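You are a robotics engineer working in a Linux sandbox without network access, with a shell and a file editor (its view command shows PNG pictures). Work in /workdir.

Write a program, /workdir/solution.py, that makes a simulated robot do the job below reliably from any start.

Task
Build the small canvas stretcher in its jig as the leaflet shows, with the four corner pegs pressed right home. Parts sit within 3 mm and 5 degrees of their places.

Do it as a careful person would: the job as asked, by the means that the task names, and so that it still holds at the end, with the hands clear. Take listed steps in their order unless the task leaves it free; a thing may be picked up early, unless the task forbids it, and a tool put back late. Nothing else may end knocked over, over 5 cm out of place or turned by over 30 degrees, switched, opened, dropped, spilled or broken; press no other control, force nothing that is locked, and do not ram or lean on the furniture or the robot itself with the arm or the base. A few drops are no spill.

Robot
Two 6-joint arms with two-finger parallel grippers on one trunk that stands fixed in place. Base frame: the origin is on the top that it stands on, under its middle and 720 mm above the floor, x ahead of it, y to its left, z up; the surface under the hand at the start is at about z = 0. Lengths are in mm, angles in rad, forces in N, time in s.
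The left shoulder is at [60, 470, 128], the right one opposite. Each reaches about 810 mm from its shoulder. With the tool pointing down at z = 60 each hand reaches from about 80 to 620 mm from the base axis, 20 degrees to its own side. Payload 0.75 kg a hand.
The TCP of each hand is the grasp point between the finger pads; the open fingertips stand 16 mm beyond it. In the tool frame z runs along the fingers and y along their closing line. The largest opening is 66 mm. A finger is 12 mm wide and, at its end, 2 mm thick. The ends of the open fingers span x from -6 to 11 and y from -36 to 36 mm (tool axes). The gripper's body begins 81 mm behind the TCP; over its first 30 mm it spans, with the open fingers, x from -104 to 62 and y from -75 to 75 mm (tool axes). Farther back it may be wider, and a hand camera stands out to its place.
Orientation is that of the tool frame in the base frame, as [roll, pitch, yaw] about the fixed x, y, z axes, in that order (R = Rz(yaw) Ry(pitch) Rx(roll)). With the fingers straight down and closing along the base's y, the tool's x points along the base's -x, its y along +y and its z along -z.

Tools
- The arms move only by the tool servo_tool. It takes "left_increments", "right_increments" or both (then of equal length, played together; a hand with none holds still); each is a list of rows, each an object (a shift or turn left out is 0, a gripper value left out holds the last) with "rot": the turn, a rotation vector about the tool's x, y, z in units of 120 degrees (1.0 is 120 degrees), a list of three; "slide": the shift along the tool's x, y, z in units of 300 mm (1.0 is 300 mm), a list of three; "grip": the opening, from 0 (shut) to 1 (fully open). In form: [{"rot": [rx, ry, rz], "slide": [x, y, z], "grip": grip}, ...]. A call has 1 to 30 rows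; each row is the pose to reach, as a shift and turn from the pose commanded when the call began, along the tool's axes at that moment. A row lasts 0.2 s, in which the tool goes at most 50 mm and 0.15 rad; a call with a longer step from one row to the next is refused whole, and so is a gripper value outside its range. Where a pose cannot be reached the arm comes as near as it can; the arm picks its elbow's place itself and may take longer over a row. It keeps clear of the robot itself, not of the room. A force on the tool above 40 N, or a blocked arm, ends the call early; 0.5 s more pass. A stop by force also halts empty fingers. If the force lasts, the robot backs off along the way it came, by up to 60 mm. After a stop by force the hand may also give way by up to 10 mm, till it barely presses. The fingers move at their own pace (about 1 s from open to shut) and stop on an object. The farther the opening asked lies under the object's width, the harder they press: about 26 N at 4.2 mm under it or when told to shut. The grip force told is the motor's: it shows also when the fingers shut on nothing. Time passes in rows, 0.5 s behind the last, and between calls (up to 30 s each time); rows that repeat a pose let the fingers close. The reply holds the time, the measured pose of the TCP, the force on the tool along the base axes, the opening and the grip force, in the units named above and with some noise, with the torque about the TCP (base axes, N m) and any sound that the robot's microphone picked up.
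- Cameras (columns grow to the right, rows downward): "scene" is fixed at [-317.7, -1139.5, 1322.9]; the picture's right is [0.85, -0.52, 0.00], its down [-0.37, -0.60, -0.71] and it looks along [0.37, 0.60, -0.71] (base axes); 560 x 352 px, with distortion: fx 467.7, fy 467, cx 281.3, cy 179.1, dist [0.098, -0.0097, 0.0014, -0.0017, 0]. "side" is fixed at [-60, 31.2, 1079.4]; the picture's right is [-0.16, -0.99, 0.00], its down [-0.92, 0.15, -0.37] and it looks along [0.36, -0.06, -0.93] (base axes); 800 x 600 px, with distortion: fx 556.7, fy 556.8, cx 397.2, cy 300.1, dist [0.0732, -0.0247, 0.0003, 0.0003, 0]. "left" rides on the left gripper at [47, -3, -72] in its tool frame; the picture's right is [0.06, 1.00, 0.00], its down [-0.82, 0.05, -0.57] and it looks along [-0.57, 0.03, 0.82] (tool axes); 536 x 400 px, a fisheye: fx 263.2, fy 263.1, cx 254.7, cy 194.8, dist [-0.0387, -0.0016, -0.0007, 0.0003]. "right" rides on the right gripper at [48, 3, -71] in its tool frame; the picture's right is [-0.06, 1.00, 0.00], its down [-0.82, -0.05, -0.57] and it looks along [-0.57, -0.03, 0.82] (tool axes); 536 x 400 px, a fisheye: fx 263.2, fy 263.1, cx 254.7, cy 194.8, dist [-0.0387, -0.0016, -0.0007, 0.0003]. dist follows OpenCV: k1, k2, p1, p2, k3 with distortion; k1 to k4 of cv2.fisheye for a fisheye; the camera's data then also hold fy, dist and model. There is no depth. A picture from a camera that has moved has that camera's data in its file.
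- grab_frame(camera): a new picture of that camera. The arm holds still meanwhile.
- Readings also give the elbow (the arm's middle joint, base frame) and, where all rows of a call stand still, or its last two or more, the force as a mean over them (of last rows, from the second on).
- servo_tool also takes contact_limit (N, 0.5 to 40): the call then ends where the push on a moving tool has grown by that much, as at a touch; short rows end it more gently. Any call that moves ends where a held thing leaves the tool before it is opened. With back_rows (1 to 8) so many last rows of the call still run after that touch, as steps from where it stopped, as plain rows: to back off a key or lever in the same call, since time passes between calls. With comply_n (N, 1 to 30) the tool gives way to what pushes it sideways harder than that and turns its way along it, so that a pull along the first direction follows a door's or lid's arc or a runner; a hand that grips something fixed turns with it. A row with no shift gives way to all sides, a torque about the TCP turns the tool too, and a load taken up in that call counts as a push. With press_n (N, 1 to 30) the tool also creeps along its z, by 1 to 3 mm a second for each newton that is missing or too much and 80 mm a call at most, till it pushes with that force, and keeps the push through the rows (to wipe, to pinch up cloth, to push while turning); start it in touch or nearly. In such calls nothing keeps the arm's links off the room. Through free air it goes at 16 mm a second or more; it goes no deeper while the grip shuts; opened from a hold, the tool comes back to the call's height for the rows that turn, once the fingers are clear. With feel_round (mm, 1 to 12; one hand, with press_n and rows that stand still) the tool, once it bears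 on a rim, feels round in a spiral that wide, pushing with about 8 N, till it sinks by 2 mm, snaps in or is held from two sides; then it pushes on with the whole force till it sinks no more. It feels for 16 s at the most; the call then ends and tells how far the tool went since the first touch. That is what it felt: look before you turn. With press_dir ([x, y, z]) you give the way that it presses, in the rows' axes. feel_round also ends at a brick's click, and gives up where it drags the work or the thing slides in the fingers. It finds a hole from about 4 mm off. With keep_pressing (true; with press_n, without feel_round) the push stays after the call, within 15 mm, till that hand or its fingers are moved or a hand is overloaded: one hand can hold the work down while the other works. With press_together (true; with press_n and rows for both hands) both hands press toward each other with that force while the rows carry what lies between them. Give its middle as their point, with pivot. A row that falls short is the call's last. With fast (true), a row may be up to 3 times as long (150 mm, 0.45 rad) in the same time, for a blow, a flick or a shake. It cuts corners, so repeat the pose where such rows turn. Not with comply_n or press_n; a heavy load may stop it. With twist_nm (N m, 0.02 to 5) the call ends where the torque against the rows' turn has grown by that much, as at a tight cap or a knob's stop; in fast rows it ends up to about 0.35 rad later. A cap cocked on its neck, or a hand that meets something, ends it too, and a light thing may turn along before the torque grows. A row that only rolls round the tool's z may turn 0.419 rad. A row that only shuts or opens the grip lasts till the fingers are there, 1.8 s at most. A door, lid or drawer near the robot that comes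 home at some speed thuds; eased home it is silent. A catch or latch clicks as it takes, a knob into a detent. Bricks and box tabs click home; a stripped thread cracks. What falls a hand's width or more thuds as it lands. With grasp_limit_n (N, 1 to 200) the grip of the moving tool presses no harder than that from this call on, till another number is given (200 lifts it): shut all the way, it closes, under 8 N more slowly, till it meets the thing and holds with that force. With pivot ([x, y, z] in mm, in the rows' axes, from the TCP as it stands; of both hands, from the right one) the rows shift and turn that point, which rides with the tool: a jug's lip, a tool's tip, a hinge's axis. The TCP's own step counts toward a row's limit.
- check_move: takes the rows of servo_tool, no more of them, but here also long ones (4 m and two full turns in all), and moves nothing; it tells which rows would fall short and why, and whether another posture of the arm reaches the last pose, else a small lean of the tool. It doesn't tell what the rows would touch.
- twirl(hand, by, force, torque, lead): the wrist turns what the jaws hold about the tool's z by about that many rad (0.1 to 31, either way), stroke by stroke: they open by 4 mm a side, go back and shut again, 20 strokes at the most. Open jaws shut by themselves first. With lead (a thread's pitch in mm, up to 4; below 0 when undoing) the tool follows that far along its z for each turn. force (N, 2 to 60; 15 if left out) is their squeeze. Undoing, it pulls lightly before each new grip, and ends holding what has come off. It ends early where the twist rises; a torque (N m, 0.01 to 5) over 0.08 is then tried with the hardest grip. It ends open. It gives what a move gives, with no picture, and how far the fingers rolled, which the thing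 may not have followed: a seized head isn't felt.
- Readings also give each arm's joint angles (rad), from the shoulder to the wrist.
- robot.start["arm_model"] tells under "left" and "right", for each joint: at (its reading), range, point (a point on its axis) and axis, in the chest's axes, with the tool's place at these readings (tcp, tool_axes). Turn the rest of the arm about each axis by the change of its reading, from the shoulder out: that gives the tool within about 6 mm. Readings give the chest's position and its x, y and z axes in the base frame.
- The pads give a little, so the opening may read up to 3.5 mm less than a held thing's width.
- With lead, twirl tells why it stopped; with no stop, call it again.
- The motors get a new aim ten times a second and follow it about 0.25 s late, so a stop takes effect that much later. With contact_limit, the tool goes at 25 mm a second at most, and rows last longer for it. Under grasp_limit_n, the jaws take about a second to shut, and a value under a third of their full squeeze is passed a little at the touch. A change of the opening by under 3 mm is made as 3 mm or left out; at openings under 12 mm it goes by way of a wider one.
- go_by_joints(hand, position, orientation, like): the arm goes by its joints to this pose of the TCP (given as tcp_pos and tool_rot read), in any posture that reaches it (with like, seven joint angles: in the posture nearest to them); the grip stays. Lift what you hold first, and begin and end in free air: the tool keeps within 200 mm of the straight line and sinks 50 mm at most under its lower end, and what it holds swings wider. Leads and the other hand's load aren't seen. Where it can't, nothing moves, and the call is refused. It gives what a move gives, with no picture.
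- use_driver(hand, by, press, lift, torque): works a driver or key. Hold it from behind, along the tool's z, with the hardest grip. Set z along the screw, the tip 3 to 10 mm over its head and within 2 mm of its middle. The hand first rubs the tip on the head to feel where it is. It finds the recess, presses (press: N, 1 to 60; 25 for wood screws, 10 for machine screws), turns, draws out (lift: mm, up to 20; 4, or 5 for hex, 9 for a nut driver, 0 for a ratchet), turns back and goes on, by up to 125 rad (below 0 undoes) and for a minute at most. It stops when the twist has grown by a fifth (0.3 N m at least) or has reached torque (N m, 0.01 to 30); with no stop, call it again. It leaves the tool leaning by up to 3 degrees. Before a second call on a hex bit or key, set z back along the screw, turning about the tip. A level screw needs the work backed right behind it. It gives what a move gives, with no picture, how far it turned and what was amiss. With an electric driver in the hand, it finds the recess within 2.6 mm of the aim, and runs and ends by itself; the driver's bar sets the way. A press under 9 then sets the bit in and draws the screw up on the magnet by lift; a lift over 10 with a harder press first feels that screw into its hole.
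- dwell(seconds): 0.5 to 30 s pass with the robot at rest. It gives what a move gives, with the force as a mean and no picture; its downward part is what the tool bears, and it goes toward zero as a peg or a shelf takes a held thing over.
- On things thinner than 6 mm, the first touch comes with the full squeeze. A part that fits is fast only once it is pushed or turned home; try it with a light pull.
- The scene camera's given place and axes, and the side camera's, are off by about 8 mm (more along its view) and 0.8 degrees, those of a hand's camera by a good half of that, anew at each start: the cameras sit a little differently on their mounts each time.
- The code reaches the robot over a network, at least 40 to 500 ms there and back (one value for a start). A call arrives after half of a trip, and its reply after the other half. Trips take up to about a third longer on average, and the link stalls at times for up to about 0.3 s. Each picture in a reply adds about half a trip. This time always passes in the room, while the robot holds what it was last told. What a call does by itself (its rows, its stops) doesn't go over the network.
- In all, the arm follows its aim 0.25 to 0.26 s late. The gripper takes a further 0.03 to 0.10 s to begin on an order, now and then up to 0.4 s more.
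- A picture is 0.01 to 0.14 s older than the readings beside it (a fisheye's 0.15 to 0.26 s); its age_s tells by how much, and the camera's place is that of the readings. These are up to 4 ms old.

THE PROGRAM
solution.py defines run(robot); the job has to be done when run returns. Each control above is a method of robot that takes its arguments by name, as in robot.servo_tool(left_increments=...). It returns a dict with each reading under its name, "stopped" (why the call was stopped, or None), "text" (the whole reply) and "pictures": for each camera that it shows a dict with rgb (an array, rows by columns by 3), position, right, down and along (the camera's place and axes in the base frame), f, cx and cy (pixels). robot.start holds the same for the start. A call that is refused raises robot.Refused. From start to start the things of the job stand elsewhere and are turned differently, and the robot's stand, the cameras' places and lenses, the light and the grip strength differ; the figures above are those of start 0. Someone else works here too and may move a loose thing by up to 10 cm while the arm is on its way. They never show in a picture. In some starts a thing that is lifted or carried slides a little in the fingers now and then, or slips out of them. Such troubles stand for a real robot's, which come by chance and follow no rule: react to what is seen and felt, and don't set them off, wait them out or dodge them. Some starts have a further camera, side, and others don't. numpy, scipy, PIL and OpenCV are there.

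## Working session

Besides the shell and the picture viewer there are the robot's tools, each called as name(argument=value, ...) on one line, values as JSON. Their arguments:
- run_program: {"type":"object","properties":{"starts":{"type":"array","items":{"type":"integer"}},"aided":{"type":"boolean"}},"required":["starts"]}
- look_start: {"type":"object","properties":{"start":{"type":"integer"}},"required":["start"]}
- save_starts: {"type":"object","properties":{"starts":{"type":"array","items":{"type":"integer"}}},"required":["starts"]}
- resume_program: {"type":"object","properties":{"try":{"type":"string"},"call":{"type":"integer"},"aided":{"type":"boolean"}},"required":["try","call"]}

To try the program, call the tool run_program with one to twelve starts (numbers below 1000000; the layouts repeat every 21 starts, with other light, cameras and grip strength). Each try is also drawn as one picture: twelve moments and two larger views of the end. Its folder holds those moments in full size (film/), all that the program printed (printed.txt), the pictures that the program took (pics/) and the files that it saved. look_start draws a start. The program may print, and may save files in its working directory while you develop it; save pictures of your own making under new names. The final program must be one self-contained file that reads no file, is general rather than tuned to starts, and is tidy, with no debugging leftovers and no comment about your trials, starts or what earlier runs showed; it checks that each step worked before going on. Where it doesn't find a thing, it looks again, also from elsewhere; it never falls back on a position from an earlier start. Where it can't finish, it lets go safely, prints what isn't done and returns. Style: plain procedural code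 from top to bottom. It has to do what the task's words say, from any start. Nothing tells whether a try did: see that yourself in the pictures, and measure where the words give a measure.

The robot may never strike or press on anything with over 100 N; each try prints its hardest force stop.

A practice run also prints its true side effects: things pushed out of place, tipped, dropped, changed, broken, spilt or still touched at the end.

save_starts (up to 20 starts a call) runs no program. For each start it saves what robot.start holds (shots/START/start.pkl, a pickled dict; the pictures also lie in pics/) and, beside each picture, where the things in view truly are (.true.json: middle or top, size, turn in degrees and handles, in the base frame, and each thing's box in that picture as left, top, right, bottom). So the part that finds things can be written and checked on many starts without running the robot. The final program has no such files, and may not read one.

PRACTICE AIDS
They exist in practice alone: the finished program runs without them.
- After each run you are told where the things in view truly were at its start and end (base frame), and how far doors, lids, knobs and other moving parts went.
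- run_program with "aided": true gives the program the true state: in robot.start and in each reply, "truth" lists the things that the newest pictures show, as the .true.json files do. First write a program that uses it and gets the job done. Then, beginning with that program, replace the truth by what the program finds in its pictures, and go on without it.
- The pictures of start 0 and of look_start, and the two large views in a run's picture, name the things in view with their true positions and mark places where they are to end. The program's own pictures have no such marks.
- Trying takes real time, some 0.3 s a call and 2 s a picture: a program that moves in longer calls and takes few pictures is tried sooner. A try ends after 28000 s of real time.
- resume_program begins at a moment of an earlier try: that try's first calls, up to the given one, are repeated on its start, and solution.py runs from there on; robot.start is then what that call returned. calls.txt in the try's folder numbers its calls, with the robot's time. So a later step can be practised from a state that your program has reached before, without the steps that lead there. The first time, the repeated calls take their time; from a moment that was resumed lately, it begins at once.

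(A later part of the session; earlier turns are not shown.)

```bash
cd /workdir; cat src/a_geom.py src/b_shapes.py src/d_arm.py
```

```text
import contextlib
import itertools
import re

import cv2
import numpy as np
from scipy.linalg import block_diag
from scipy.optimize import least_squares, linprog
from scipy.spatial import cKDTree
from scipy.spatial.transform import Rotation

HANDS = ("left", "right")
UP = np.array([0.0, 0.0, 1.0])
DEG = np.pi / 180


# ---------------------------------------------------------------- poses (4 x 4, mm)

def pose(place=(0, 0, 0), axes=None):
    T = np.eye(4)
    T[:3, 3] = place
    if axes is not None:
        T[:3, :3] = axes
    return T


def turn(vector):
    return cv2.Rodrigues(np.array(vector, float))[0]


def turn_of(axes):
    return Rotation.from_matrix(axes).as_rotvec()


def flat(x, y, z=0.0, yaw=0.0):
    return pose((x, y, z), turn((0, 0, yaw)))


def yaw_of(T):
    return np.arctan2(T[1, 0], T[0, 0])


def wrap(angle, period=2 * np.pi):
    return (angle + period / 2) % period - period / 2


def inverse(T):
    return pose(-T[:3, :3].T @ T[:3, 3], T[:3, :3].T)


def carry(T, points):
    return np.asarray(points, float) @ T[:3, :3].T + T[:3, 3]


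def nudge(step):
    return pose(step[:3], turn(step[3:]))


def step_of(T):
    return np.r_[T[:3, 3], turn_of(T[:3, :3])]


def unit(v):
    return v / np.maximum(np.linalg.norm(v, axis=-1, keepdims=True), 1e-9)


# ---------------------------------------------------------------- shapes of the kit and the fingers

TABLE, PLATE, WOOD, WALNUT, BORE, CHERRY, PEG = range(7)
# Rough shade and hue (log of brightness, log of red over blue) of each paint on an upward and on a sideways face.
TINT = np.array([[(0, 0), (0, 0)], [(0, -0.6), (-1.0, -0.4)], [(1.1, 1.0), (0.2, 1.4)], [(-0.3, 0.9), (-1.3, 1.0)],
                 [(-0.6, 1.1), (-0.6, 1.1)], [(0.6, 1.4), (-0.2, 1.7)], [(-0.4, 0.9), (-0.4, 0.9)]])


def box(x0, x1, y0, y1, z0, z1, paint):
    (x0, x1), (y0, y1) = sorted((x0, x1)), sorted((y0, y1))
    return [(x0, y0), (x1, y0), (x1, y1), (x0, y1)], z0, z1, paint


def make_shape(prisms=(), rods=(), bores=()):
    """Upright prisms, upright rods (x, y, radius, z0, z1, paint) and the mouths of bores (x, y, radius, z)."""
    solids, points, tangents = [], [], []
    ring = np.arange(24) * np.pi / 12
    ring = np.c_[np.cos(ring), np.sin(ring)]
    rounds = [((x, y) + 1.004 * r * ring, z0, z1, paint) for x, y, r, z0, z1, paint in rods]
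    for number, (corners, z0, z1, paint) in enumerate(list(prisms) + rounds):
        corners = np.array(corners, float)
        ahead = np.roll(corners, -1, 0)
        out = unit(ahead - corners) @ [[0, -1], [1, 0]]
        normals = np.r_[np.c_[out, 0 * out[:, 0]], [UP, -UP]]
        offsets = np.r_[(out * corners).sum(1), z1, -z0]
        faces = np.round(normals @ (310, 73, 17) + offsets * 7.3) * 8 + paint
        if number >= len(prisms):
            faces[:-2] = faces[0]
        middle = np.r_[corners.mean(0), (z0 + z1) / 2]
        radius = np.hypot(np.linalg.norm(corners - middle[:2], axis=1).max(), (z1 - z0) / 2)
        solids.append((normals, offsets, faces, paint, middle, radius))
        for a, b in zip(corners, ahead) if number < len(prisms) else ():
            for start, end in (((*a, z0), (*b, z0)), ((*a, z1), (*b, z1)), ((*a, z0), (*a, z1))):
                along = np.subtract(end, start)
                count = max(2, round(np.linalg.norm(along) / 2.5))
                points.append(start + np.outer((np.arange(count) + 0.5) / count, along))
                tangents.append(np.tile(unit(along), (count, 1)))
    for x, y, r, z in [(x, y, r, z) for x, y, r, z0, z1, _ in rods for z in (z0, z1)] + list(bores):
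        points.append(np.c_[(x, y) + r * ring, np.full(len(ring), z)])
        tangents.append(np.c_[-ring[:, 1], ring[:, 0], np.zeros(len(ring))])
    return dict(solids=solids, prisms=list(prisms) + rounds, rods=list(rods), bores=list(bores),
                points=np.concatenate(points), tangents=np.concatenate(tangents))


def make_peg(bevel=1.15):
    """A peg: a rod with both ends bevelled."""
    shape = make_shape([], [(0, 0, 5, bevel - 18, 18 - bevel, PEG)])
    normals, offsets, faces, paint, middle, radius = shape["solids"][0]
    slants = np.concatenate([unit(normals[:-2] + end) for end in (UP, -UP)])
    shape["solids"] = [(np.r_[normals, slants], np.r_[offsets[:-2], 18, 18, np.full(len(slants), (23.02 - bevel) / np.sqrt(2))],
                        np.r_[faces, np.full(len(slants), faces[0])], paint, middle, radius + 1)]
    shape["points"] = np.r_[shape["points"], shape["points"] * (1 - bevel / 5, 1 - bevel / 5, 18 / (18 - bevel))]
    shape["tangents"] = np.tile(shape["tangents"], (2, 1))
    return shape


def make_kit():
    """The jig and the parts, each in its own axes: x along it, z up from its foot (a peg: along z, from its middle)."""
    ends, corners = (-1, 1), [(a, b) for a in (-1, 1) for b in (-1, 1)]
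    jig = [box(-137.5, 137.5, -167.5, 167.5, 0, 12, PLATE)]
    for a, b in corners:
        jig += [box(a * 120.5, a * 133.7, b * 116, b * 163.7, 12, 29.5, WALNUT),
                box(a * 86, a * 120.5, b * 150.5, b * 163.7, 12, 29.5, WALNUT),
                box(a * 77.2, a * 89.4, b * 85, b * 111.7, 12, 22, WALNUT)]
    return dict(
        jig=make_shape(jig),
        long=make_shape([box(-150, 150, -15, 15, 0, 9, WOOD)] + [box(a * 15.4, a * 119.5, -15, 15, 9, 18, WOOD) for a in ends],
                        [(a * 75, 0, 3.9, 18, 34, WOOD) for a in ends], [(a * 135, 0, 5.4, 9) for a in ends]),
        short=make_shape([box(-120, 120, -15, 15, 9, 18, WOOD), box(-89.5, 89.5, -15, 15, 0, 9, WOOD)],
                         [(a * 45, 0, 3.9, 18, 34, WOOD) for a in ends], [(a * 105, 0, 5.4, 18) for a in ends]),
        cross=make_shape([box(-120, 120, -15, 15, 9, 18, CHERRY), box(-89.5, 89.5, -15, 15, 0, 9, CHERRY)]),
        brace=make_shape([([(-75.6, -12), (75.6, -12), (51.6, 12), (-51.6, 12)], 0, 12, WOOD)], [],
                         [(a * 42.43, 0, 4.4, 12) for a in ends]),
        block=make_shape([box(-75, 75, -18, 18, 0, 18, WOOD)], [], [(x, 0, 5.6, 18) for x in (-60, -20, 20, 60)]),
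        peg=make_peg())


KIT = make_kit()


# ---------------------------------------------------------------- arms

SHOULDER = {"left": np.array([60.0, 470, 128]), "right": np.array([60.0, -470, 128])}
UPPER_ARM, FOREARM, HAND = np.array([59.55, 0, 300]), 300.0, 199.8
JOINT_RANGE = np.array([(-2.2, -1.6, 0.45, -2.6, 0.2, -2.9), (2.2, 1.13, 2.95, 2.6, 2.05, 2.9)])
# How far a joint's aim must lead before it moves, and while it moves.
DEAD_BAND = np.array([6.5, 16, 12, 4, 5, 8]) / 1000
DRAG = 0.72 * DEAD_BAND
STIFFNESS = 2e5  # of a joint, N mm a radian
DITHER = [(1.3 - 0.08 * k) * (-1) ** (k // 2) for k in range(10)] + [0, 0]
FULL_OPENING = 66.0
# Standard deviations of a joint reading's steady error, and of its play from picture to picture.
JOINT_ERROR = np.array([2, 2, 2, 4, 2.5, 2.5]) * DEG
JOINT_PLAY = np.array([3, 3, 3, 5, 4, 10]) / 1000


class Setback(Exception):
    """A step did not work out; the job takes stock and tries again."""


def about_y(angle):
    c, s = np.cos(angle), np.sin(angle)
    return np.array([[c, 0, s], [0, 1, 0], [-s, 0, c]])


def about_z(angle):
    c, s = np.cos(angle), np.sin(angle)
    return np.array([[c, -s, 0], [s, c, 0], [0, 0, 1]])


def downward(heading, lean=0.0):
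    """Tool axes with the camera facing along heading and the fingers leaning that way."""
    return about_z(heading) @ about_y(np.pi - lean)


def tool_pose(hand, q):
    upper = about_z(q[0]) @ about_y(q[1])
    fore = upper @ about_y(q[2])
    axes = fore @ about_z(q[3]) @ about_y(q[4]) @ about_z(q[5])
    return pose(SHOULDER[hand] + upper @ UPPER_ARM + fore[:, 2] * FOREARM + axes[:, 2] * HAND, axes)


def joints_for(hand, T):
    """The joints for a tool pose (or many), elbow up; a straight elbow where it is out of reach."""
    x, y, z = np.moveaxis(T[..., :3, 3] - T[..., :3, 2] * HAND - SHOULDER[hand], -1, 0)
    upper, crank = np.linalg.norm(UPPER_ARM), np.arctan2(UPPER_ARM[0], UPPER_ARM[2])
    bend = np.arccos(np.clip((x * x + y * y + z * z - upper ** 2 - FOREARM ** 2) / (2 * upper * FOREARM), -1, 1))
    swing = np.arctan2(y, x)
    lean = np.arctan2(np.hypot(x, y), z) - crank - np.arctan2(FOREARM * np.sin(bend), upper + FOREARM * np.cos(bend))
    cs, ss, cp, sp = np.cos(swing), np.sin(swing), np.cos(lean + bend + crank), np.sin(lean + bend + crank)
    rest = np.stack([cs * cp, ss * cp, -sp, -ss, cs, 0 * cs, cs * sp, ss * sp, cp], -1).reshape(*cs.shape, 3, 3) @ T[..., :3, :3]
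    return np.stack([swing, lean, bend + crank, np.arctan2(rest[..., 1, 2], rest[..., 0, 2]),
                     np.arccos(np.clip(rest[..., 2, 2], -1, 1)), np.arctan2(rest[..., 2, 1], -rest[..., 2, 0])], -1)


def joint_slopes(hand, q, rider):
    """The step of something that rides on the tool, in its own axes, for each radian of each joint."""
    back = inverse(tool_pose(hand, q) @ rider)
    return np.array([step_of(back @ tool_pose(hand, q + 1e-5 * axis) @ rider) for axis in np.eye(6)]).T / 1e-5


def make_arm(robot, hand):
    arm = dict(hand=hand, offset=np.zeros(6), local=np.zeros(6), sag=np.zeros(6), sights=[],
               doubt=np.diag(JOINT_ERROR ** 2), parked=False, load=None, failed=[], snapped=False)
    take_readings(arm, robot.start)
    picture = robot.grab_frame(camera=hand)["pictures"][hand]
    camera = pose(picture["position"], np.array([picture["right"], picture["down"], picture["along"]]).T)
    arm["mount"] = arm["drawn_mount"] = nudge(step_of(inverse(tool_pose(hand, arm["read"])) @ camera))
    arm["aim"] = resting_aim(arm)
    return arm


def take_readings(arm, reply):
    hand = arm["hand"]
    axes = Rotation.from_euler("xyz", reply[hand + "_tool_rot"]).as_matrix()
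    arm.update(read=joints_for(hand, pose(reply[hand + "_tcp_pos"], axes)), opening=reply[hand + "_opening"],
               force=np.array(reply[hand + "_ft_force"]), snapped=arm["snapped"] or "snap" in reply.get("text", ""))


def joints_now(arm):
    """The true joints: the readings with what the pictures have shown of their errors."""
    return arm["read"] + arm["offset"] + arm["local"]


def tool_now(arm):
    return tool_pose(arm["hand"], joints_now(arm))


def aim_for(arm, q):
    """The aims that bring the joints to these true angles, against the readings' errors and the arm's weight."""
    reach = np.sin(q[..., 1]) * UPPER_ARM[2] + np.cos(q[..., 1]) * UPPER_ARM[0] + np.sin(q[..., 1] + q[..., 2]) * FOREARM
    sag = np.multiply.outer(reach, (0, 4.2e-5, 0.8e-5, 0, 0, 0)) + (0, 0, 0.007, 0, 0, 0) + arm["sag"]
    return q - arm["offset"] - arm["local"] - sag


def resting_aim(arm):
    return aim_for(arm, joints_now(arm))


def rows_for(arm, aims):
    back = inverse(tool_pose(arm["hand"], arm["aim"]))
    steps = [step_of(back @ tool_pose(arm["hand"], aim)) for aim in aims]
    for before, step in zip(steps, steps[1:]):
        step[3:] = min(step[3:], step[3:] - 2 * np.pi * unit(step[3:]), key=lambda spin: np.linalg.norm(spin - before[3:]))
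    return [{"slide": (step[:3] / 300).tolist(), "rot": (step[3:] / (120 * DEG)).tolist()} for step in steps]


def stride(hand, a, b):
    """The step between two sets of joints, as a share of what one row may do."""
    step = step_of(inverse(tool_pose(hand, a)) @ tool_pose(hand, b))
    return max(np.linalg.norm(step[:3]) / 48, np.linalg.norm(step[3:]) / 0.143)


def play(robot, arm, aims, opening=None):
    """Give the joints these aims, one a row."""
    aims = np.concatenate([np.linspace(a, b, int(stride(arm["hand"], a, b)) + 2)[1:]
                           for a, b in zip([arm["aim"], *aims], aims)])
    for first in range(0, len(aims), 30):
        rows = rows_for(arm, aims[first:first + 30])
        if opening is not None:
            rows[0]["grip"] = min(1.0, float(opening) / FULL_OPENING)
        reply = robot.servo_tool(**{arm["hand"] + "_increments": rows})
        take_readings(arm, reply)
        arm["aim"] = aims[first:first + 30][-1]
        if reply["stopped"] or "out of reach" in reply["text"]:
            arm["aim"] = resting_aim(arm)
            raise Setback(reply["stopped"] or f"the {arm['hand']} arm fell short of its aim")


def renew_aim(robot, arm):
    """Tell the arm, in free air, to be where it is, so that its aim is known again."""
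    arm["sag"] = np.zeros(6)
    arm["aim"] = resting_aim(arm)
    T = tool_pose(arm["hand"], arm["aim"])
    angles = Rotation.from_matrix(T[:3, :3]).as_euler("xyz")
    take_readings(arm, robot.go_by_joints(hand=arm["hand"], position=T[:3, 3].tolist(), orientation=angles.tolist()))


def follow(robot, arm, path, pace=0.85, opening=None):
    """Go along a path of true joints, easing in and out, with each aim leading by its dead band."""
    path = np.array([joints_now(arm), *path])
    length = np.cumsum([0] + [stride(arm["hand"], a, b) + 1e-6 for a, b in zip(path, path[1:])])
    count = int(length[-1] / pace) + 3
    speed = np.minimum(np.minimum(np.arange(count) + 1, count - np.arange(count)), 3)
    marks = np.r_[0, np.cumsum(speed)] / speed.sum() * length[-1]
    way = np.array([np.interp(marks, length, joint) for joint in path.T]).T
    lead = np.clip(np.diff(way, axis=0) * count / 0.004, -1, 1) * DRAG
    aims = aim_for(arm, way[1:]) + lead
    first, last = aim_for(arm, way[0]) + 0.8 * lead[0], aim_for(arm, way[-1])
    play(robot, arm, [first, *aims, aims[-1], last], opening)


def go_straight(robot, arm, T, pace=0.4, opening=None):
    start = tool_now(arm)
    shift, spin = T[:3, 3] - start[:3, 3], turn_of(T[:3, :3] @ start[:3, :3].T)
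    shares = np.linspace(0, 1, int(np.linalg.norm(shift) / 15 + np.linalg.norm(spin) / 0.1) + 2)[1:]
    poses = np.array([pose(start[:3, 3] + share * shift, turn(share * spin) @ start[:3, :3]) for share in shares])
    follow(robot, arm, joints_for(arm["hand"], poses), pace, opening)


def shake(robot, arm, aim, band):
    """Swing the aim to and fro, less and less, so that friction leaves the joints in the middle of their dead bands."""
    play(robot, arm, [aim + share * band for share in DITHER])


def settle(robot, arm, T, within=np.inf):
    """Bring the tool, in free air, to rest at this pose, and learn how far the joints sag there."""
    q = joints_for(arm["hand"], T)
    for _ in range(2):
        shake(robot, arm, aim_for(arm, q), DEAD_BAND)
        miss = np.linalg.norm(tool_now(arm)[:3, 3] - T[:3, 3])
        LOG("SAG", arm["hand"], q, (arm["read"] - arm["aim"]) * 1000, miss)
        if miss > 18:
            raise Setback(f"the {arm['hand']} arm is held up")
        arm["sag"] = np.clip(0.8 * arm["sag"] + 0.5 * (joints_now(arm) - q), -DEAD_BAND, DEAD_BAND)
        if miss < within:
            break


def lead_for(arm, q, force):
    """How far each joint's aim must lead, at these joints, for the fingertips to push straight down with this force."""
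    levers = (tool_pose(arm["hand"], q)[:3, :3] @ joint_slopes(arm["hand"], q, pose((2.5, 0, 16)))[:3])[2]
    return -levers * force / STIFFNESS


def set_fingers(robot, arm, opening):
    play(robot, arm, [arm["aim"]] * 2, opening)
```

```bash
cd /workdir; cat src/g_plan.py
```

```text
# ---------------------------------------------------------------- keeping clear

# The hand as convex solids in tool axes: the fingers with the gap between them; boxes for rail, wrist and both cameras.
FINGER_PLANES = unit(np.array([(1, 0, 0.364), (-1, 0, 0.364), (0, 1, 0.436), (0, -1, 0.436),
                               (1, 0, 0), (-1, 0, 0), (0, 1, 0), (0, -1, 0), (0, 0, 1), (0, 0, -1)]))
BODY_BOXES = np.array([[(-28, -75, -105), (26, 75, -81)], [(-44, -44, -235), (44, 44, -105)],
                       [(-110, -36, -146), (-40, 36, -100)], [(36, -14, -88), (60, 14, -66)]])
BODY_CORNERS = np.array([(x, y, z) for low, high in BODY_BOXES for x in (low[0], high[0]) for y in (low[1], high[1])
                         for z in (low[2], high[2])])
HAND_CORNERS = np.r_[BODY_CORNERS[:8], BODY_CORNERS[16:], [(0, 0, 16), (0, -60, -30), (0, 60, -30)]]
BODY_MARGIN = 6.0
HOVER = 55.0
PAD = np.array([2.5, 0, 12])


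def grid_points(xs, ys, zs):
    return np.stack(np.meshgrid(xs, ys, zs), -1).reshape(-1, 3).astype(float)


def column(middle, radius, z0, z1):
    """Points on the side and the top of an upright cylinder."""
    rings = [(radius, z) for z in np.arange(z1, z0, -12)] + [(r, z1) for r in np.arange(radius, 0, -14)]
    return np.array([(middle[0] + r * np.cos(a), middle[1] + r * np.sin(a), z) for r, z in rings
                     for a in np.linspace(0, 2 * np.pi, int(r / 2) + 2)])


def room_points(jig, leaflet):
    """Points on what stands round the work: the leaflet, the wall and its sill, the paint pots, the robot itself."""
    x, y = jig[:2, 3]
    stand = np.r_[grid_points([0], np.linspace(-215, 215, 36), np.arange(0, 275, 9)),
                  grid_points(np.arange(0, 190, 12), (-215, 215), np.arange(0, 275, 12))]
    stand += np.outer(stand[:, 2], (LEAFLET_SLOPE, 0, 0)) + leaflet
    along = np.arange(-700, 700, 20)
    found = [stand, grid_points([x + 355], along, np.arange(0, 500, 20)), grid_points(x + np.arange(295, 355, 20), along, [250, 275, 300, 325]),
             grid_points(x + np.arange(-110, 300, 14), y + np.arange(588, 760, 14), [40, 60, 80]),
             column((0, 0), 52, 0, 55), column((0, 0), 29, 55, 200), column((-30, 0), 45, 200, 500)]
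    found += [column((x + ahead, y + 541), 24, 0, 58) for ahead in (-87, -7)]
    for shoulder in SHOULDER.values():
        found += [column(shoulder, 108, 0, 72), column(shoulder, 68, 72, 170)]
    return np.concatenate(found)


def skin_points(kind):
    """Points on a part's edges and all over its upward faces."""
    found = [KIT[kind]["points"][::2]]
    for corners, _, z1, _ in KIT[kind]["prisms"]:
        low, high = np.min(corners, 0), np.max(corners, 0)
        found.append(grid_points(np.arange(low[0] + 3, high[0], 7), np.arange(low[1] + 3, high[1], 7), [z1]))
    if kind == "peg":
        found += [KIT[kind]["points"][::4] * (1, 1, share) for share in (0.2, 0.6)]
    found = np.concatenate(found)
    return found[distance_to(dict(kind=kind, pose=np.eye(4)), found) < 0.5]


SKIN = {kind: skin_points(kind) for kind in KIT}


def obstacles(scene, without=None):
    return np.concatenate([scene["room"]] + [carry(thing["pose"], SKIN[thing["kind"]])
                                            for thing in scene["things"] if thing is not without])


def box_gap(points, low, high):
    return np.maximum(low - points, points - high).max(1).min(initial=99)


def clearance(T, opening, cloud, load=None):
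    """The least room round the hand at this pose, and round its load (kind, pose in the tool), among a cloud of points."""
    near = carry(inverse(T), cloud[(np.abs(cloud - carry(T, (0, 0, -70))) < 230).all(1)])
    half = opening / 2 + 1.9
    offsets = (FINGER_PLANES * [(7.5, 0, 16), (-2.5, 0, 16), (0, half, 16), (0, -half, 16), (32, 0, 0), (-34, 0, 0),
                                (0, half + 28, 0), (0, -half - 28, 0), (0, 0, 14), (0, 0, -81)]).sum(1)
    room = (near @ FINGER_PLANES.T - offsets).max(1).min(initial=99)
    body = min(carry(T, BODY_CORNERS)[:, 2].min(), *[box_gap(near, low, high) for low, high in BODY_BOXES])
    room = min(room, body - BODY_MARGIN)
    if load is not None:
        points = KIT[load[0]]["points"]
        room = min(room, box_gap(carry(inverse(load[1]), near), points.min(0), points.max(0)), carry(T @ load[1], points[::8])[:, 2].min())
    return room


def raised(T, height):
    return pose((0, 0, height)) @ T


def in_range(arm, q):
    return ((q - arm["offset"] > JOINT_RANGE[0]) & (q - arm["offset"] < JOINT_RANGE[1])).all(-1)


def strain(arm, T):
    """How awkward a tool pose (or each of many) is for an arm; endless where it is out of reach."""
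    q = joints_for(arm["hand"], T)
    _, _, elbow, roll, pitch, spin = np.abs(np.moveaxis(q - arm["offset"], -1, 0))
    cost = 4 * np.maximum(0, 0.8 - elbow) + 3 * np.maximum(0, 0.6 - pitch) + 0.3 * roll + 0.05 * spin + np.maximum(0, spin - 2.6)
    return np.where(in_range(arm, q), cost, np.inf)


def above(scene, arm, T, height, least=HOVER):
    """The tool pose this high over T, or as high as the arm reaches and has room."""
    cloud = obstacles(scene, arm["load"])
    while height > least and (strain(arm, raised(T, height)) == np.inf or clearance(raised(T, height), arm["opening"], cloud) < 12):
        height -= 5
    return raised(T, max(height, least))


def widest(scene, T, least):
    """How far the fingers have room to open at this pose."""
    cloud = obstacles(scene)
    return next((opening for opening in np.arange(FULL_OPENING, least, -8) if clearance(T, opening, cloud) > 10), least)


def robot_allows(robot, arm, path):
    """Whether the robot's own check lets the tool go along these true joints."""
    path = np.array(path)[np.unique(np.linspace(0, len(path) - 1, 30).astype(int))]
    reply = robot.check_move(**{arm["hand"] + "_increments": rows_for(arm, aim_for(arm, path))})
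    return "fall short" not in reply["text"]


def robot_reaches(robot, arm, T):
    """Whether the robot's own check lets the tool come down to this pose, with some millimetres to spare."""
    inward, centreward = (np.r_[7 * unit(spot - T[:2, 3]), -2] for spot in (SHOULDER[arm["hand"]][:2], (0, 0)))
    poses = np.array([raised(T, HOVER)] + [pose(shift) @ T for shift in (-inward, centreward, inward)])
    ends = joints_for(arm["hand"], poses)
    path = np.r_[np.linspace(joints_now(arm), ends[0], 12)[1:], ends[1:]]
    text = robot.check_move(**{arm["hand"] + "_increments": rows_for(arm, aim_for(arm, path))})["text"]
    short = re.search(r"fall short: rows? ([\d, ]+)", text)
    LOG("CHECK", text[:130]) if short else None
    return not short or ("no clear posture" not in text and int(short[1].split(",")[0]) < 10)


def apart(a, b):
    """About how many millimetres the hand sweeps between two sets of joints."""
    return np.linalg.norm((a - b) * (600, 600, 450, 180, 260, 150), axis=-1)


def plan_way(arm, start, end, opening, cloud, load=None):
    """Ways of the joints from start to end that keep the hand and its load clear.

    The straight one comes first; others are found by growing random trees of routes from both ends till they meet.
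    """
    def room_at(q):
        T = tool_pose(arm["hand"], q)
        return min(clearance(T, opening, cloud, load), carry(T, (0, 0, 16))[2])

    def is_clear(a, b):
        gone = 0
        while gone < apart(a, b):
            q = a + (b - a) * gone / apart(a, b)
            room, need = room_at(q), min(32 if load else 20, *(least + 0.05 * apart(q, [start, end])))
            if room < need:
                return False
            gone += max(room - need / 2, 4)
        return True

    least, chance = [min(0.7 * room, room - 1) for room in (room_at(start), room_at(end))], np.random.default_rng(0)
    if is_clear(start, end):
        yield np.linspace(start, end, 40)
    trees = [[start]], [[end]]
    for side in (0, 1) * 1500:
        aim = start + chance.uniform() * (end - start) + chance.normal(0, chance.uniform(0.3, 1.5), 6) * (0.25, 0.3, 0.3, 0.1, 0.25, 0.6)
        route, other = (tree[apart(aim, [route[-1] for route in tree]).argmin()] for tree in (trees[side], trees[1 - side]))
        step = route[-1] + (aim - route[-1]) * min(1, chance.uniform(20, 200) / apart(aim, route[-1]))
        if in_range(arm, step) and is_clear(route[-1], step):
            trees[side].append(route + [step])
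            if is_clear(step, other[-1]):
                route, path = (route + [step] + other[::-1])[::1 - 2 * side], [start]
                while len(route) > 1:
                    route = route[next((k for k in range(len(route) - 1, 1, -1) if is_clear(route[0], route[k])), 1):]
                    path += list(np.linspace(path[-1], route[0], int(apart(path[-1], route[0]) / 20) + 2)[1:])
                yield path
                trees = [[start]], [[end]]


# ---------------------------------------------------------------- choosing how to move a part

NAME = dict(long="long bar", short="short bar", cross="cross bar", peg="corner peg", brace="brace")
EASY = 3.5


def places_in_jig(kind):
    """Where the leaflet wants the parts of a kind, in the jig's axes."""
    corners = [(a, b) for a in (1, -1) for b in (1, -1)]
    return dict(long=[flat(105 * a, 0, 12, np.pi / 2) for a in (1, -1)], short=[flat(0, 135 * b, 12) for b in (1, -1)],
                cross=[flat(0, 0, 12)], peg=[flat(105 * a, 135 * b, 30) for a, b in corners],
                brace=[flat(75 * a, 105 * b, 30, np.arctan2(b, a) - np.pi / 2) for a, b in corners])[kind]


def alike(kind, T):
    """All poses that put a part of this kind in the same place as T does."""
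    spins = np.arange(0, 360, dict(peg=20 if abs(T[2, 2]) > 0.7 else 360, brace=360).get(kind, 180)) * DEG
    ends = (0, np.pi) if kind == "peg" else (0,)
    return [T @ pose(axes=about_z(spin) @ about_y(end)) for spin in spins for end in ends]


def grasp_at(point, width, tip, heading, lean, roll=0):
    """(cost, tool pose, width) for fingers that straddle a point, their lowest corner at height tip; angles in degrees."""
    T = pose(axes=downward(heading * DEG, lean * DEG) @ turn((roll * DEG, 0, 0)))
    corners = carry(T, [(x, side * (width / 2 + 6), 16) for x in (7.5, -2.5) for side in (-1, 1)])
    T[:3, 3] = np.r_[point[:2] - carry(T, PAD)[:2], tip - corners[:, 2].min()]
    return abs(lean) / 30 + abs(roll) / 5, T, width


def grasps_for(thing):
    """Ways to take a thing where it is: (cost, tool pose, its width between the fingers)."""
    kind, T = thing["kind"], thing["pose"]
    if is_lying(thing):
        along, tip = np.arctan2(T[1, 2], T[0, 2]) / DEG, T[2, 3] - 4.5
        found = [(abs(shift) / 20 - abs(lean) / 40, grasp_at(carry(T, (0, 0, shift)), 10, tip, along + flip, lean, roll))
                 for shift in (0, -6, 6, -12, 12) for flip in (0, 180) for lean in (0, 15, -15, 30, -30, -40, 45) for roll in (0, -14, 14)]
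        found += [(0.5 + abs(shift) / 2, grasp_at(T[:3, 3] + shift * np.cross(UP, T[:3, 2]), 36, tip, along + flip, lean))
                  for shift in (0, -4, 4) for flip in (90, 270) for lean in range(-30, 46, 15)]
    elif kind == "peg":
        found = [(0, grasp_at(T[:3, 3], 10, T[2, 3] + 5, heading, lean)) for heading in range(0, 360, 20) for lean in (0, 12, -12, 25, -25)]
    else:
        shifts = dict(long=(-26, 26, -42, 42), short=(0, -20, 20), cross=(0, -20, 20, -40, 40), brace=(0, -14, 14, -26, 26))[kind]
        found = [(abs(shift) / 30, grasp_at(np.array([shift, 0]), 2 * HALF[kind][1], 1 if roll else 3, flip, lean, roll))
                 for shift in shifts for flip in (0, 180) for lean in (0, 10, -10, 20, -20, 30, -30, 42, -42) for roll in (0, -10, 10)]
        found = [(extra, (cost, T @ tool, width)) for extra, (cost, tool, width) in found]
    return [(extra + cost, tool, width) for extra, (cost, tool, width) in found]


def grip_after(thing, tool, width):
    """A thing's pose in the tool once the fingers have shut on it, squared it and centred it."""
    grip = inverse(tool) @ thing["pose"]
    across = grip[:3, 1]
    if thing["kind"] == "peg":
        across = grip[:3, 2] if width > 20 else unit((0, 1, 0) - grip[1, 2] * grip[:3, 2])
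    grip = pose(PAD, turn(np.cross(across, (0, np.sign(across[1]), 0)))) @ pose(-PAD) @ grip
    return pose((0, -grip[1, 3], 0)) @ grip


def opening_for(T, width, cloud):
    """The widest useful opening for coming down to this pose or leaving it, and the room that is left; or None."""
    for gap in (9, 6, 4, 2.5) if clearance(T, width + 5, cloud) > 1.9 else ():
        room = min(gap, *[clearance(raised(T, height), width + 2 * gap, cloud) for height in (0, 12, 30, 60)])
        if room > min(gap, 4) - 0.6:
            return width + 2 * gap, room
    return None


def reach_cost(arm, T):
    """The cost of coming down to tool poses: their strain, and more near the robot or where the like has failed before."""
    corners = HAND_CORNERS @ np.swapaxes(T[..., :3, :3], -1, -2) + T[..., None, :3, 3]
    base = np.hypot(np.linalg.norm(corners[..., :2] - SHOULDER[arm["hand"]][:2], axis=-1), np.maximum(corners[..., 2] - 40, 0))
    tight = np.maximum(150 - base, 75 - np.linalg.norm(corners[..., :2], axis=-1)).max(-1)
    cost = strain(arm, T) + 0.3 * strain(arm, raised(T, HOVER)) + np.where(tight < 42, np.maximum(tight, 0) / 10, np.inf)
    for failed, penalty in arm["failed"]:
        cost = cost + np.where(np.abs((T - failed) * (70, 70, 70, 1)).max((-1, -2)) < 10, penalty, 0)
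    return cost


def planner_for(thing, arms, cloud):
    """A function that gives the best move of a thing to one of some goals, with the tool no steeper than told; or None."""
    holder = [arm for arm in arms if arm["load"] is thing]
    if holder:
        arms, grasps = holder, [(0, thing["pose"] @ inverse(holder[0]["grip"]), holder[0]["width"])]
        pick_costs, room = np.zeros((1, 1)), {0: (holder[0]["width"], 9)}
    else:
        grasps, room = grasps_for(thing), {}
        pick_costs = np.array([reach_cost(arm, np.array([tool for _, tool, _ in grasps])) for arm in arms]) + [cost for cost, _, _ in grasps]
    hands = np.array([inverse(grip_after(thing, tool, width)) for _, tool, width in grasps])
    usable = np.isfinite(pick_costs)

    def best(goals, steepest):
        ends, moves = np.array([T for goal in goals for T in alike(thing["kind"], goal)]), []
        side, number, end = np.nonzero(usable[..., None] & (hands[:, :3, 2] @ ends[:, 2, :3].T < -np.cos(steepest)))
        puts, costs = ends[end] @ hands[number], pick_costs[side, number]
        for k, arm in enumerate(arms):
            costs[side == k] += reach_cost(arm, puts[side == k])
        costs += 0.6 * np.maximum(-puts[:, 0, 0], 0) * (thing["kind"] != "peg")  # pale wood is hard to see against the leaflet
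        tried = 0
        for k in np.argsort(costs)[:np.isfinite(costs).sum()]:
            _, pick, width = grasps[number[k]]
            if number[k] not in room:
                room[number[k]] = opening_for(pick, width, cloud)
                usable[:, number[k]] &= bool(room[number[k]])
            if room[number[k]]:
                (opening, gap), leaving, tried = room[number[k]], opening_for(puts[k], width, cloud), tried + 1
                if leaving:
                    moves.append(dict(thing=thing, arm=arms[side[k]], pick=pick, put=puts[k], goal=ends[end[k]], width=width, opening=opening,
                                      leaving=leaving[0], cost=costs[k] + 0.3 * (12 - min(gap, 6) - min(leaving[1], 6))))
                if len(moves) == 3 or tried == 60:
                    break
        return cheapest(moves)

    return best


def cheapest(moves):
    return min((move for move in moves if move), key=lambda move: move["cost"], default=None)


def open_places(scene, kind):
    places = [scene["things"][0]["pose"] @ place for place in places_in_jig(kind)]
    taken = [thing["pose"][:3, 3] for thing in scene["things"] if thing["kind"] == kind and thing.get("seated")]
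    return [place for place in places if all(np.linalg.norm(place[:3, 3] - spot) > 10 for spot in taken)]


def lies_in(thing, place):
    """Whether a part is down in this place of the jig; a peg may still stand proud."""
    off = min((step_of(inverse(T) @ thing["pose"]) for T in alike(thing["kind"], place)), key=lambda step: np.linalg.norm(step[3:]))
    if thing["kind"] == "peg":
        return np.linalg.norm(off[:2]) < 3.5 and abs(off[2]) < 14 and np.linalg.norm(off[3:5]) < 12 * DEG
    return np.linalg.norm(off[:2]) < 6 and abs(off[2]) < 2.7 and np.abs(off[3:] / (4, 1.6 * 150 / HALF[thing["kind"]][0], 4)).max() < DEG


def stopovers(scene, thing, cloud, lying):
    """Free places (cost, pose) where a part can wait for a new grasp, on the table or the cross bar; the best first."""
    kind, jig = thing["kind"], scene["things"][0]["pose"]
    spots = grid_points(np.arange(60, 600, 40), jig[1, 3] + np.arange(-480, 481, 40), [0])
    if kind != "peg":
        poses = [flat(*spot, yaw) for spot in spots for yaw in np.arange(0, 360 if kind == "brace" else 180, 45) * DEG]
    elif lying:
        poses = [lying_peg(x, y, np.arctan2(y - 470 * np.sign(y), x - 60)) for x, y, _ in spots]
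    else:
        poses = [flat(x, y, 18) for x, y, _ in spots]
    near = cKDTree(np.r_[cloud[cloud[:, 2] < 70, :2], carry(thing["pose"], SKIN[kind])[:, :2]])
    outlines = np.array([carry(T, KIT[kind]["points"][::12]) for T in poses])
    gaps = near.query(outlines[..., :2], distance_upper_bound=70)[0].min(1)
    gaps[~on_table(jig, outlines - (0, 30, 0)).all(1)] = 0
    found = [(max(0, 70 - gap) / 40, T) for gap, T in zip(gaps, poses) if gap > 22]
    if not open_places(scene, "cross") and not lying:
        tops = dict(peg=[flat(x, 0, 48) for x in (-100, -60, -20, 20)], brace=[flat(-20, 0, 30, yaw) for yaw in (0, np.pi)])
        found += [(0.3, jig @ T) for T in tops.get(kind, []) if distance_to(dict(kind=kind, pose=raised(jig @ T, 4)), cloud).min() > 3]
    aims = np.array([thing["pose"][:2, 3]] if lying else [place[:2, 3] for place in open_places(scene, kind)])
    return sorted(((cost + np.linalg.norm(aims - T[:2, 3], axis=1).min() / 400, T) for cost, T in found), key=lambda item: item[0])


def best_move(scene, thing, cloud, stops):
    """The first move of the best way to seat a thing with so many stopovers at most, and the cost of all of it; or None."""
    plan, places = planner_for(thing, scene["arms"], cloud), open_places(scene, thing["kind"])
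    direct = plan([place for place in places if lies_in(thing, place)] or places, (26 if thing["kind"] == "peg" else 43) * DEG)
    moves = [dict(direct, seating=True)] if direct else []
    if stops and not (direct and direct["cost"] < EASY):
        staged = ((cost, plan([T], 63 * DEG)) for cost, T in stopovers(scene, thing, cloud, stops > 1 and thing["kind"] == "peg"))
        for cost, move in itertools.islice((pair for pair in staged if pair[1]), 25):
            onward = best_move(scene, dict(kind=thing["kind"], pose=move["goal"]), cloud, stops - 1)
            if onward:
                moves.append(dict(move, seating=False, cost=move["cost"] + cost + 1 + onward["cost"]))
            if len(moves) >= (1 if stops > 1 else 8):
                break
    return cheapest(moves)


def forget(scene, thing):
    """Strike a thing off the list of what is known; it will be looked for."""
    scene["things"] = [other for other in scene["things"] if other is not thing]
    scene["lost"].append(thing)


def move_aside(scene, hemmed):
    """A move that takes a loose neighbour of one of these parts to a stopover; or None."""
    for other in scene["things"]:
        if (not other.get("seated") and other["kind"] != "block"
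                and any(other is not thing and distance_to(other, hull_points(thing)).min() < 30 for thing in hemmed)):
            cloud = obstacles(scene, other)
            plan = planner_for(other, scene["arms"], cloud)
            move = next(filter(None, (plan([T], 63 * DEG) for _, T in stopovers(scene, other, cloud, True))), None)
            if move:
                return dict(move, seating=False)
    return None


def next_move(scene, kind):
    """The next move for this kind of part: into the jig if that can be done well, else to where it can be taken anew.

    A part in the hand comes first, then one that lies on the jig.
    """
    held = [arm["load"] for arm in scene["arms"] if arm["load"]]
    if held and held[0]["kind"] != kind:
        raise Setback(f"the {NAME[held[0]['kind']]} is not needed yet")
    loose = [thing for thing in scene["things"] if thing["kind"] == kind and not thing.get("seated")]
    on_jig = [thing for thing in loose if distance_to(scene["things"][0], hull_points(thing) * (1, 1, 0)).min() < 0.5]
    for things, stops in itertools.product([held] if held else [on_jig, loose], (0, 1, 2)):
        move = cheapest(best_move(scene, thing, obstacles(scene, thing), stops) for thing in things)
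        if move and (stops or move["cost"] < EASY):
            return move
    move = None if held else move_aside(scene, loose)
    if move:
        return move
    for thing in [] if held else loose:
        forget(scene, thing)
    raise Setback(f"no way was found to take a {NAME[kind]}" if loose else f"a {NAME[kind]} was not found")
```

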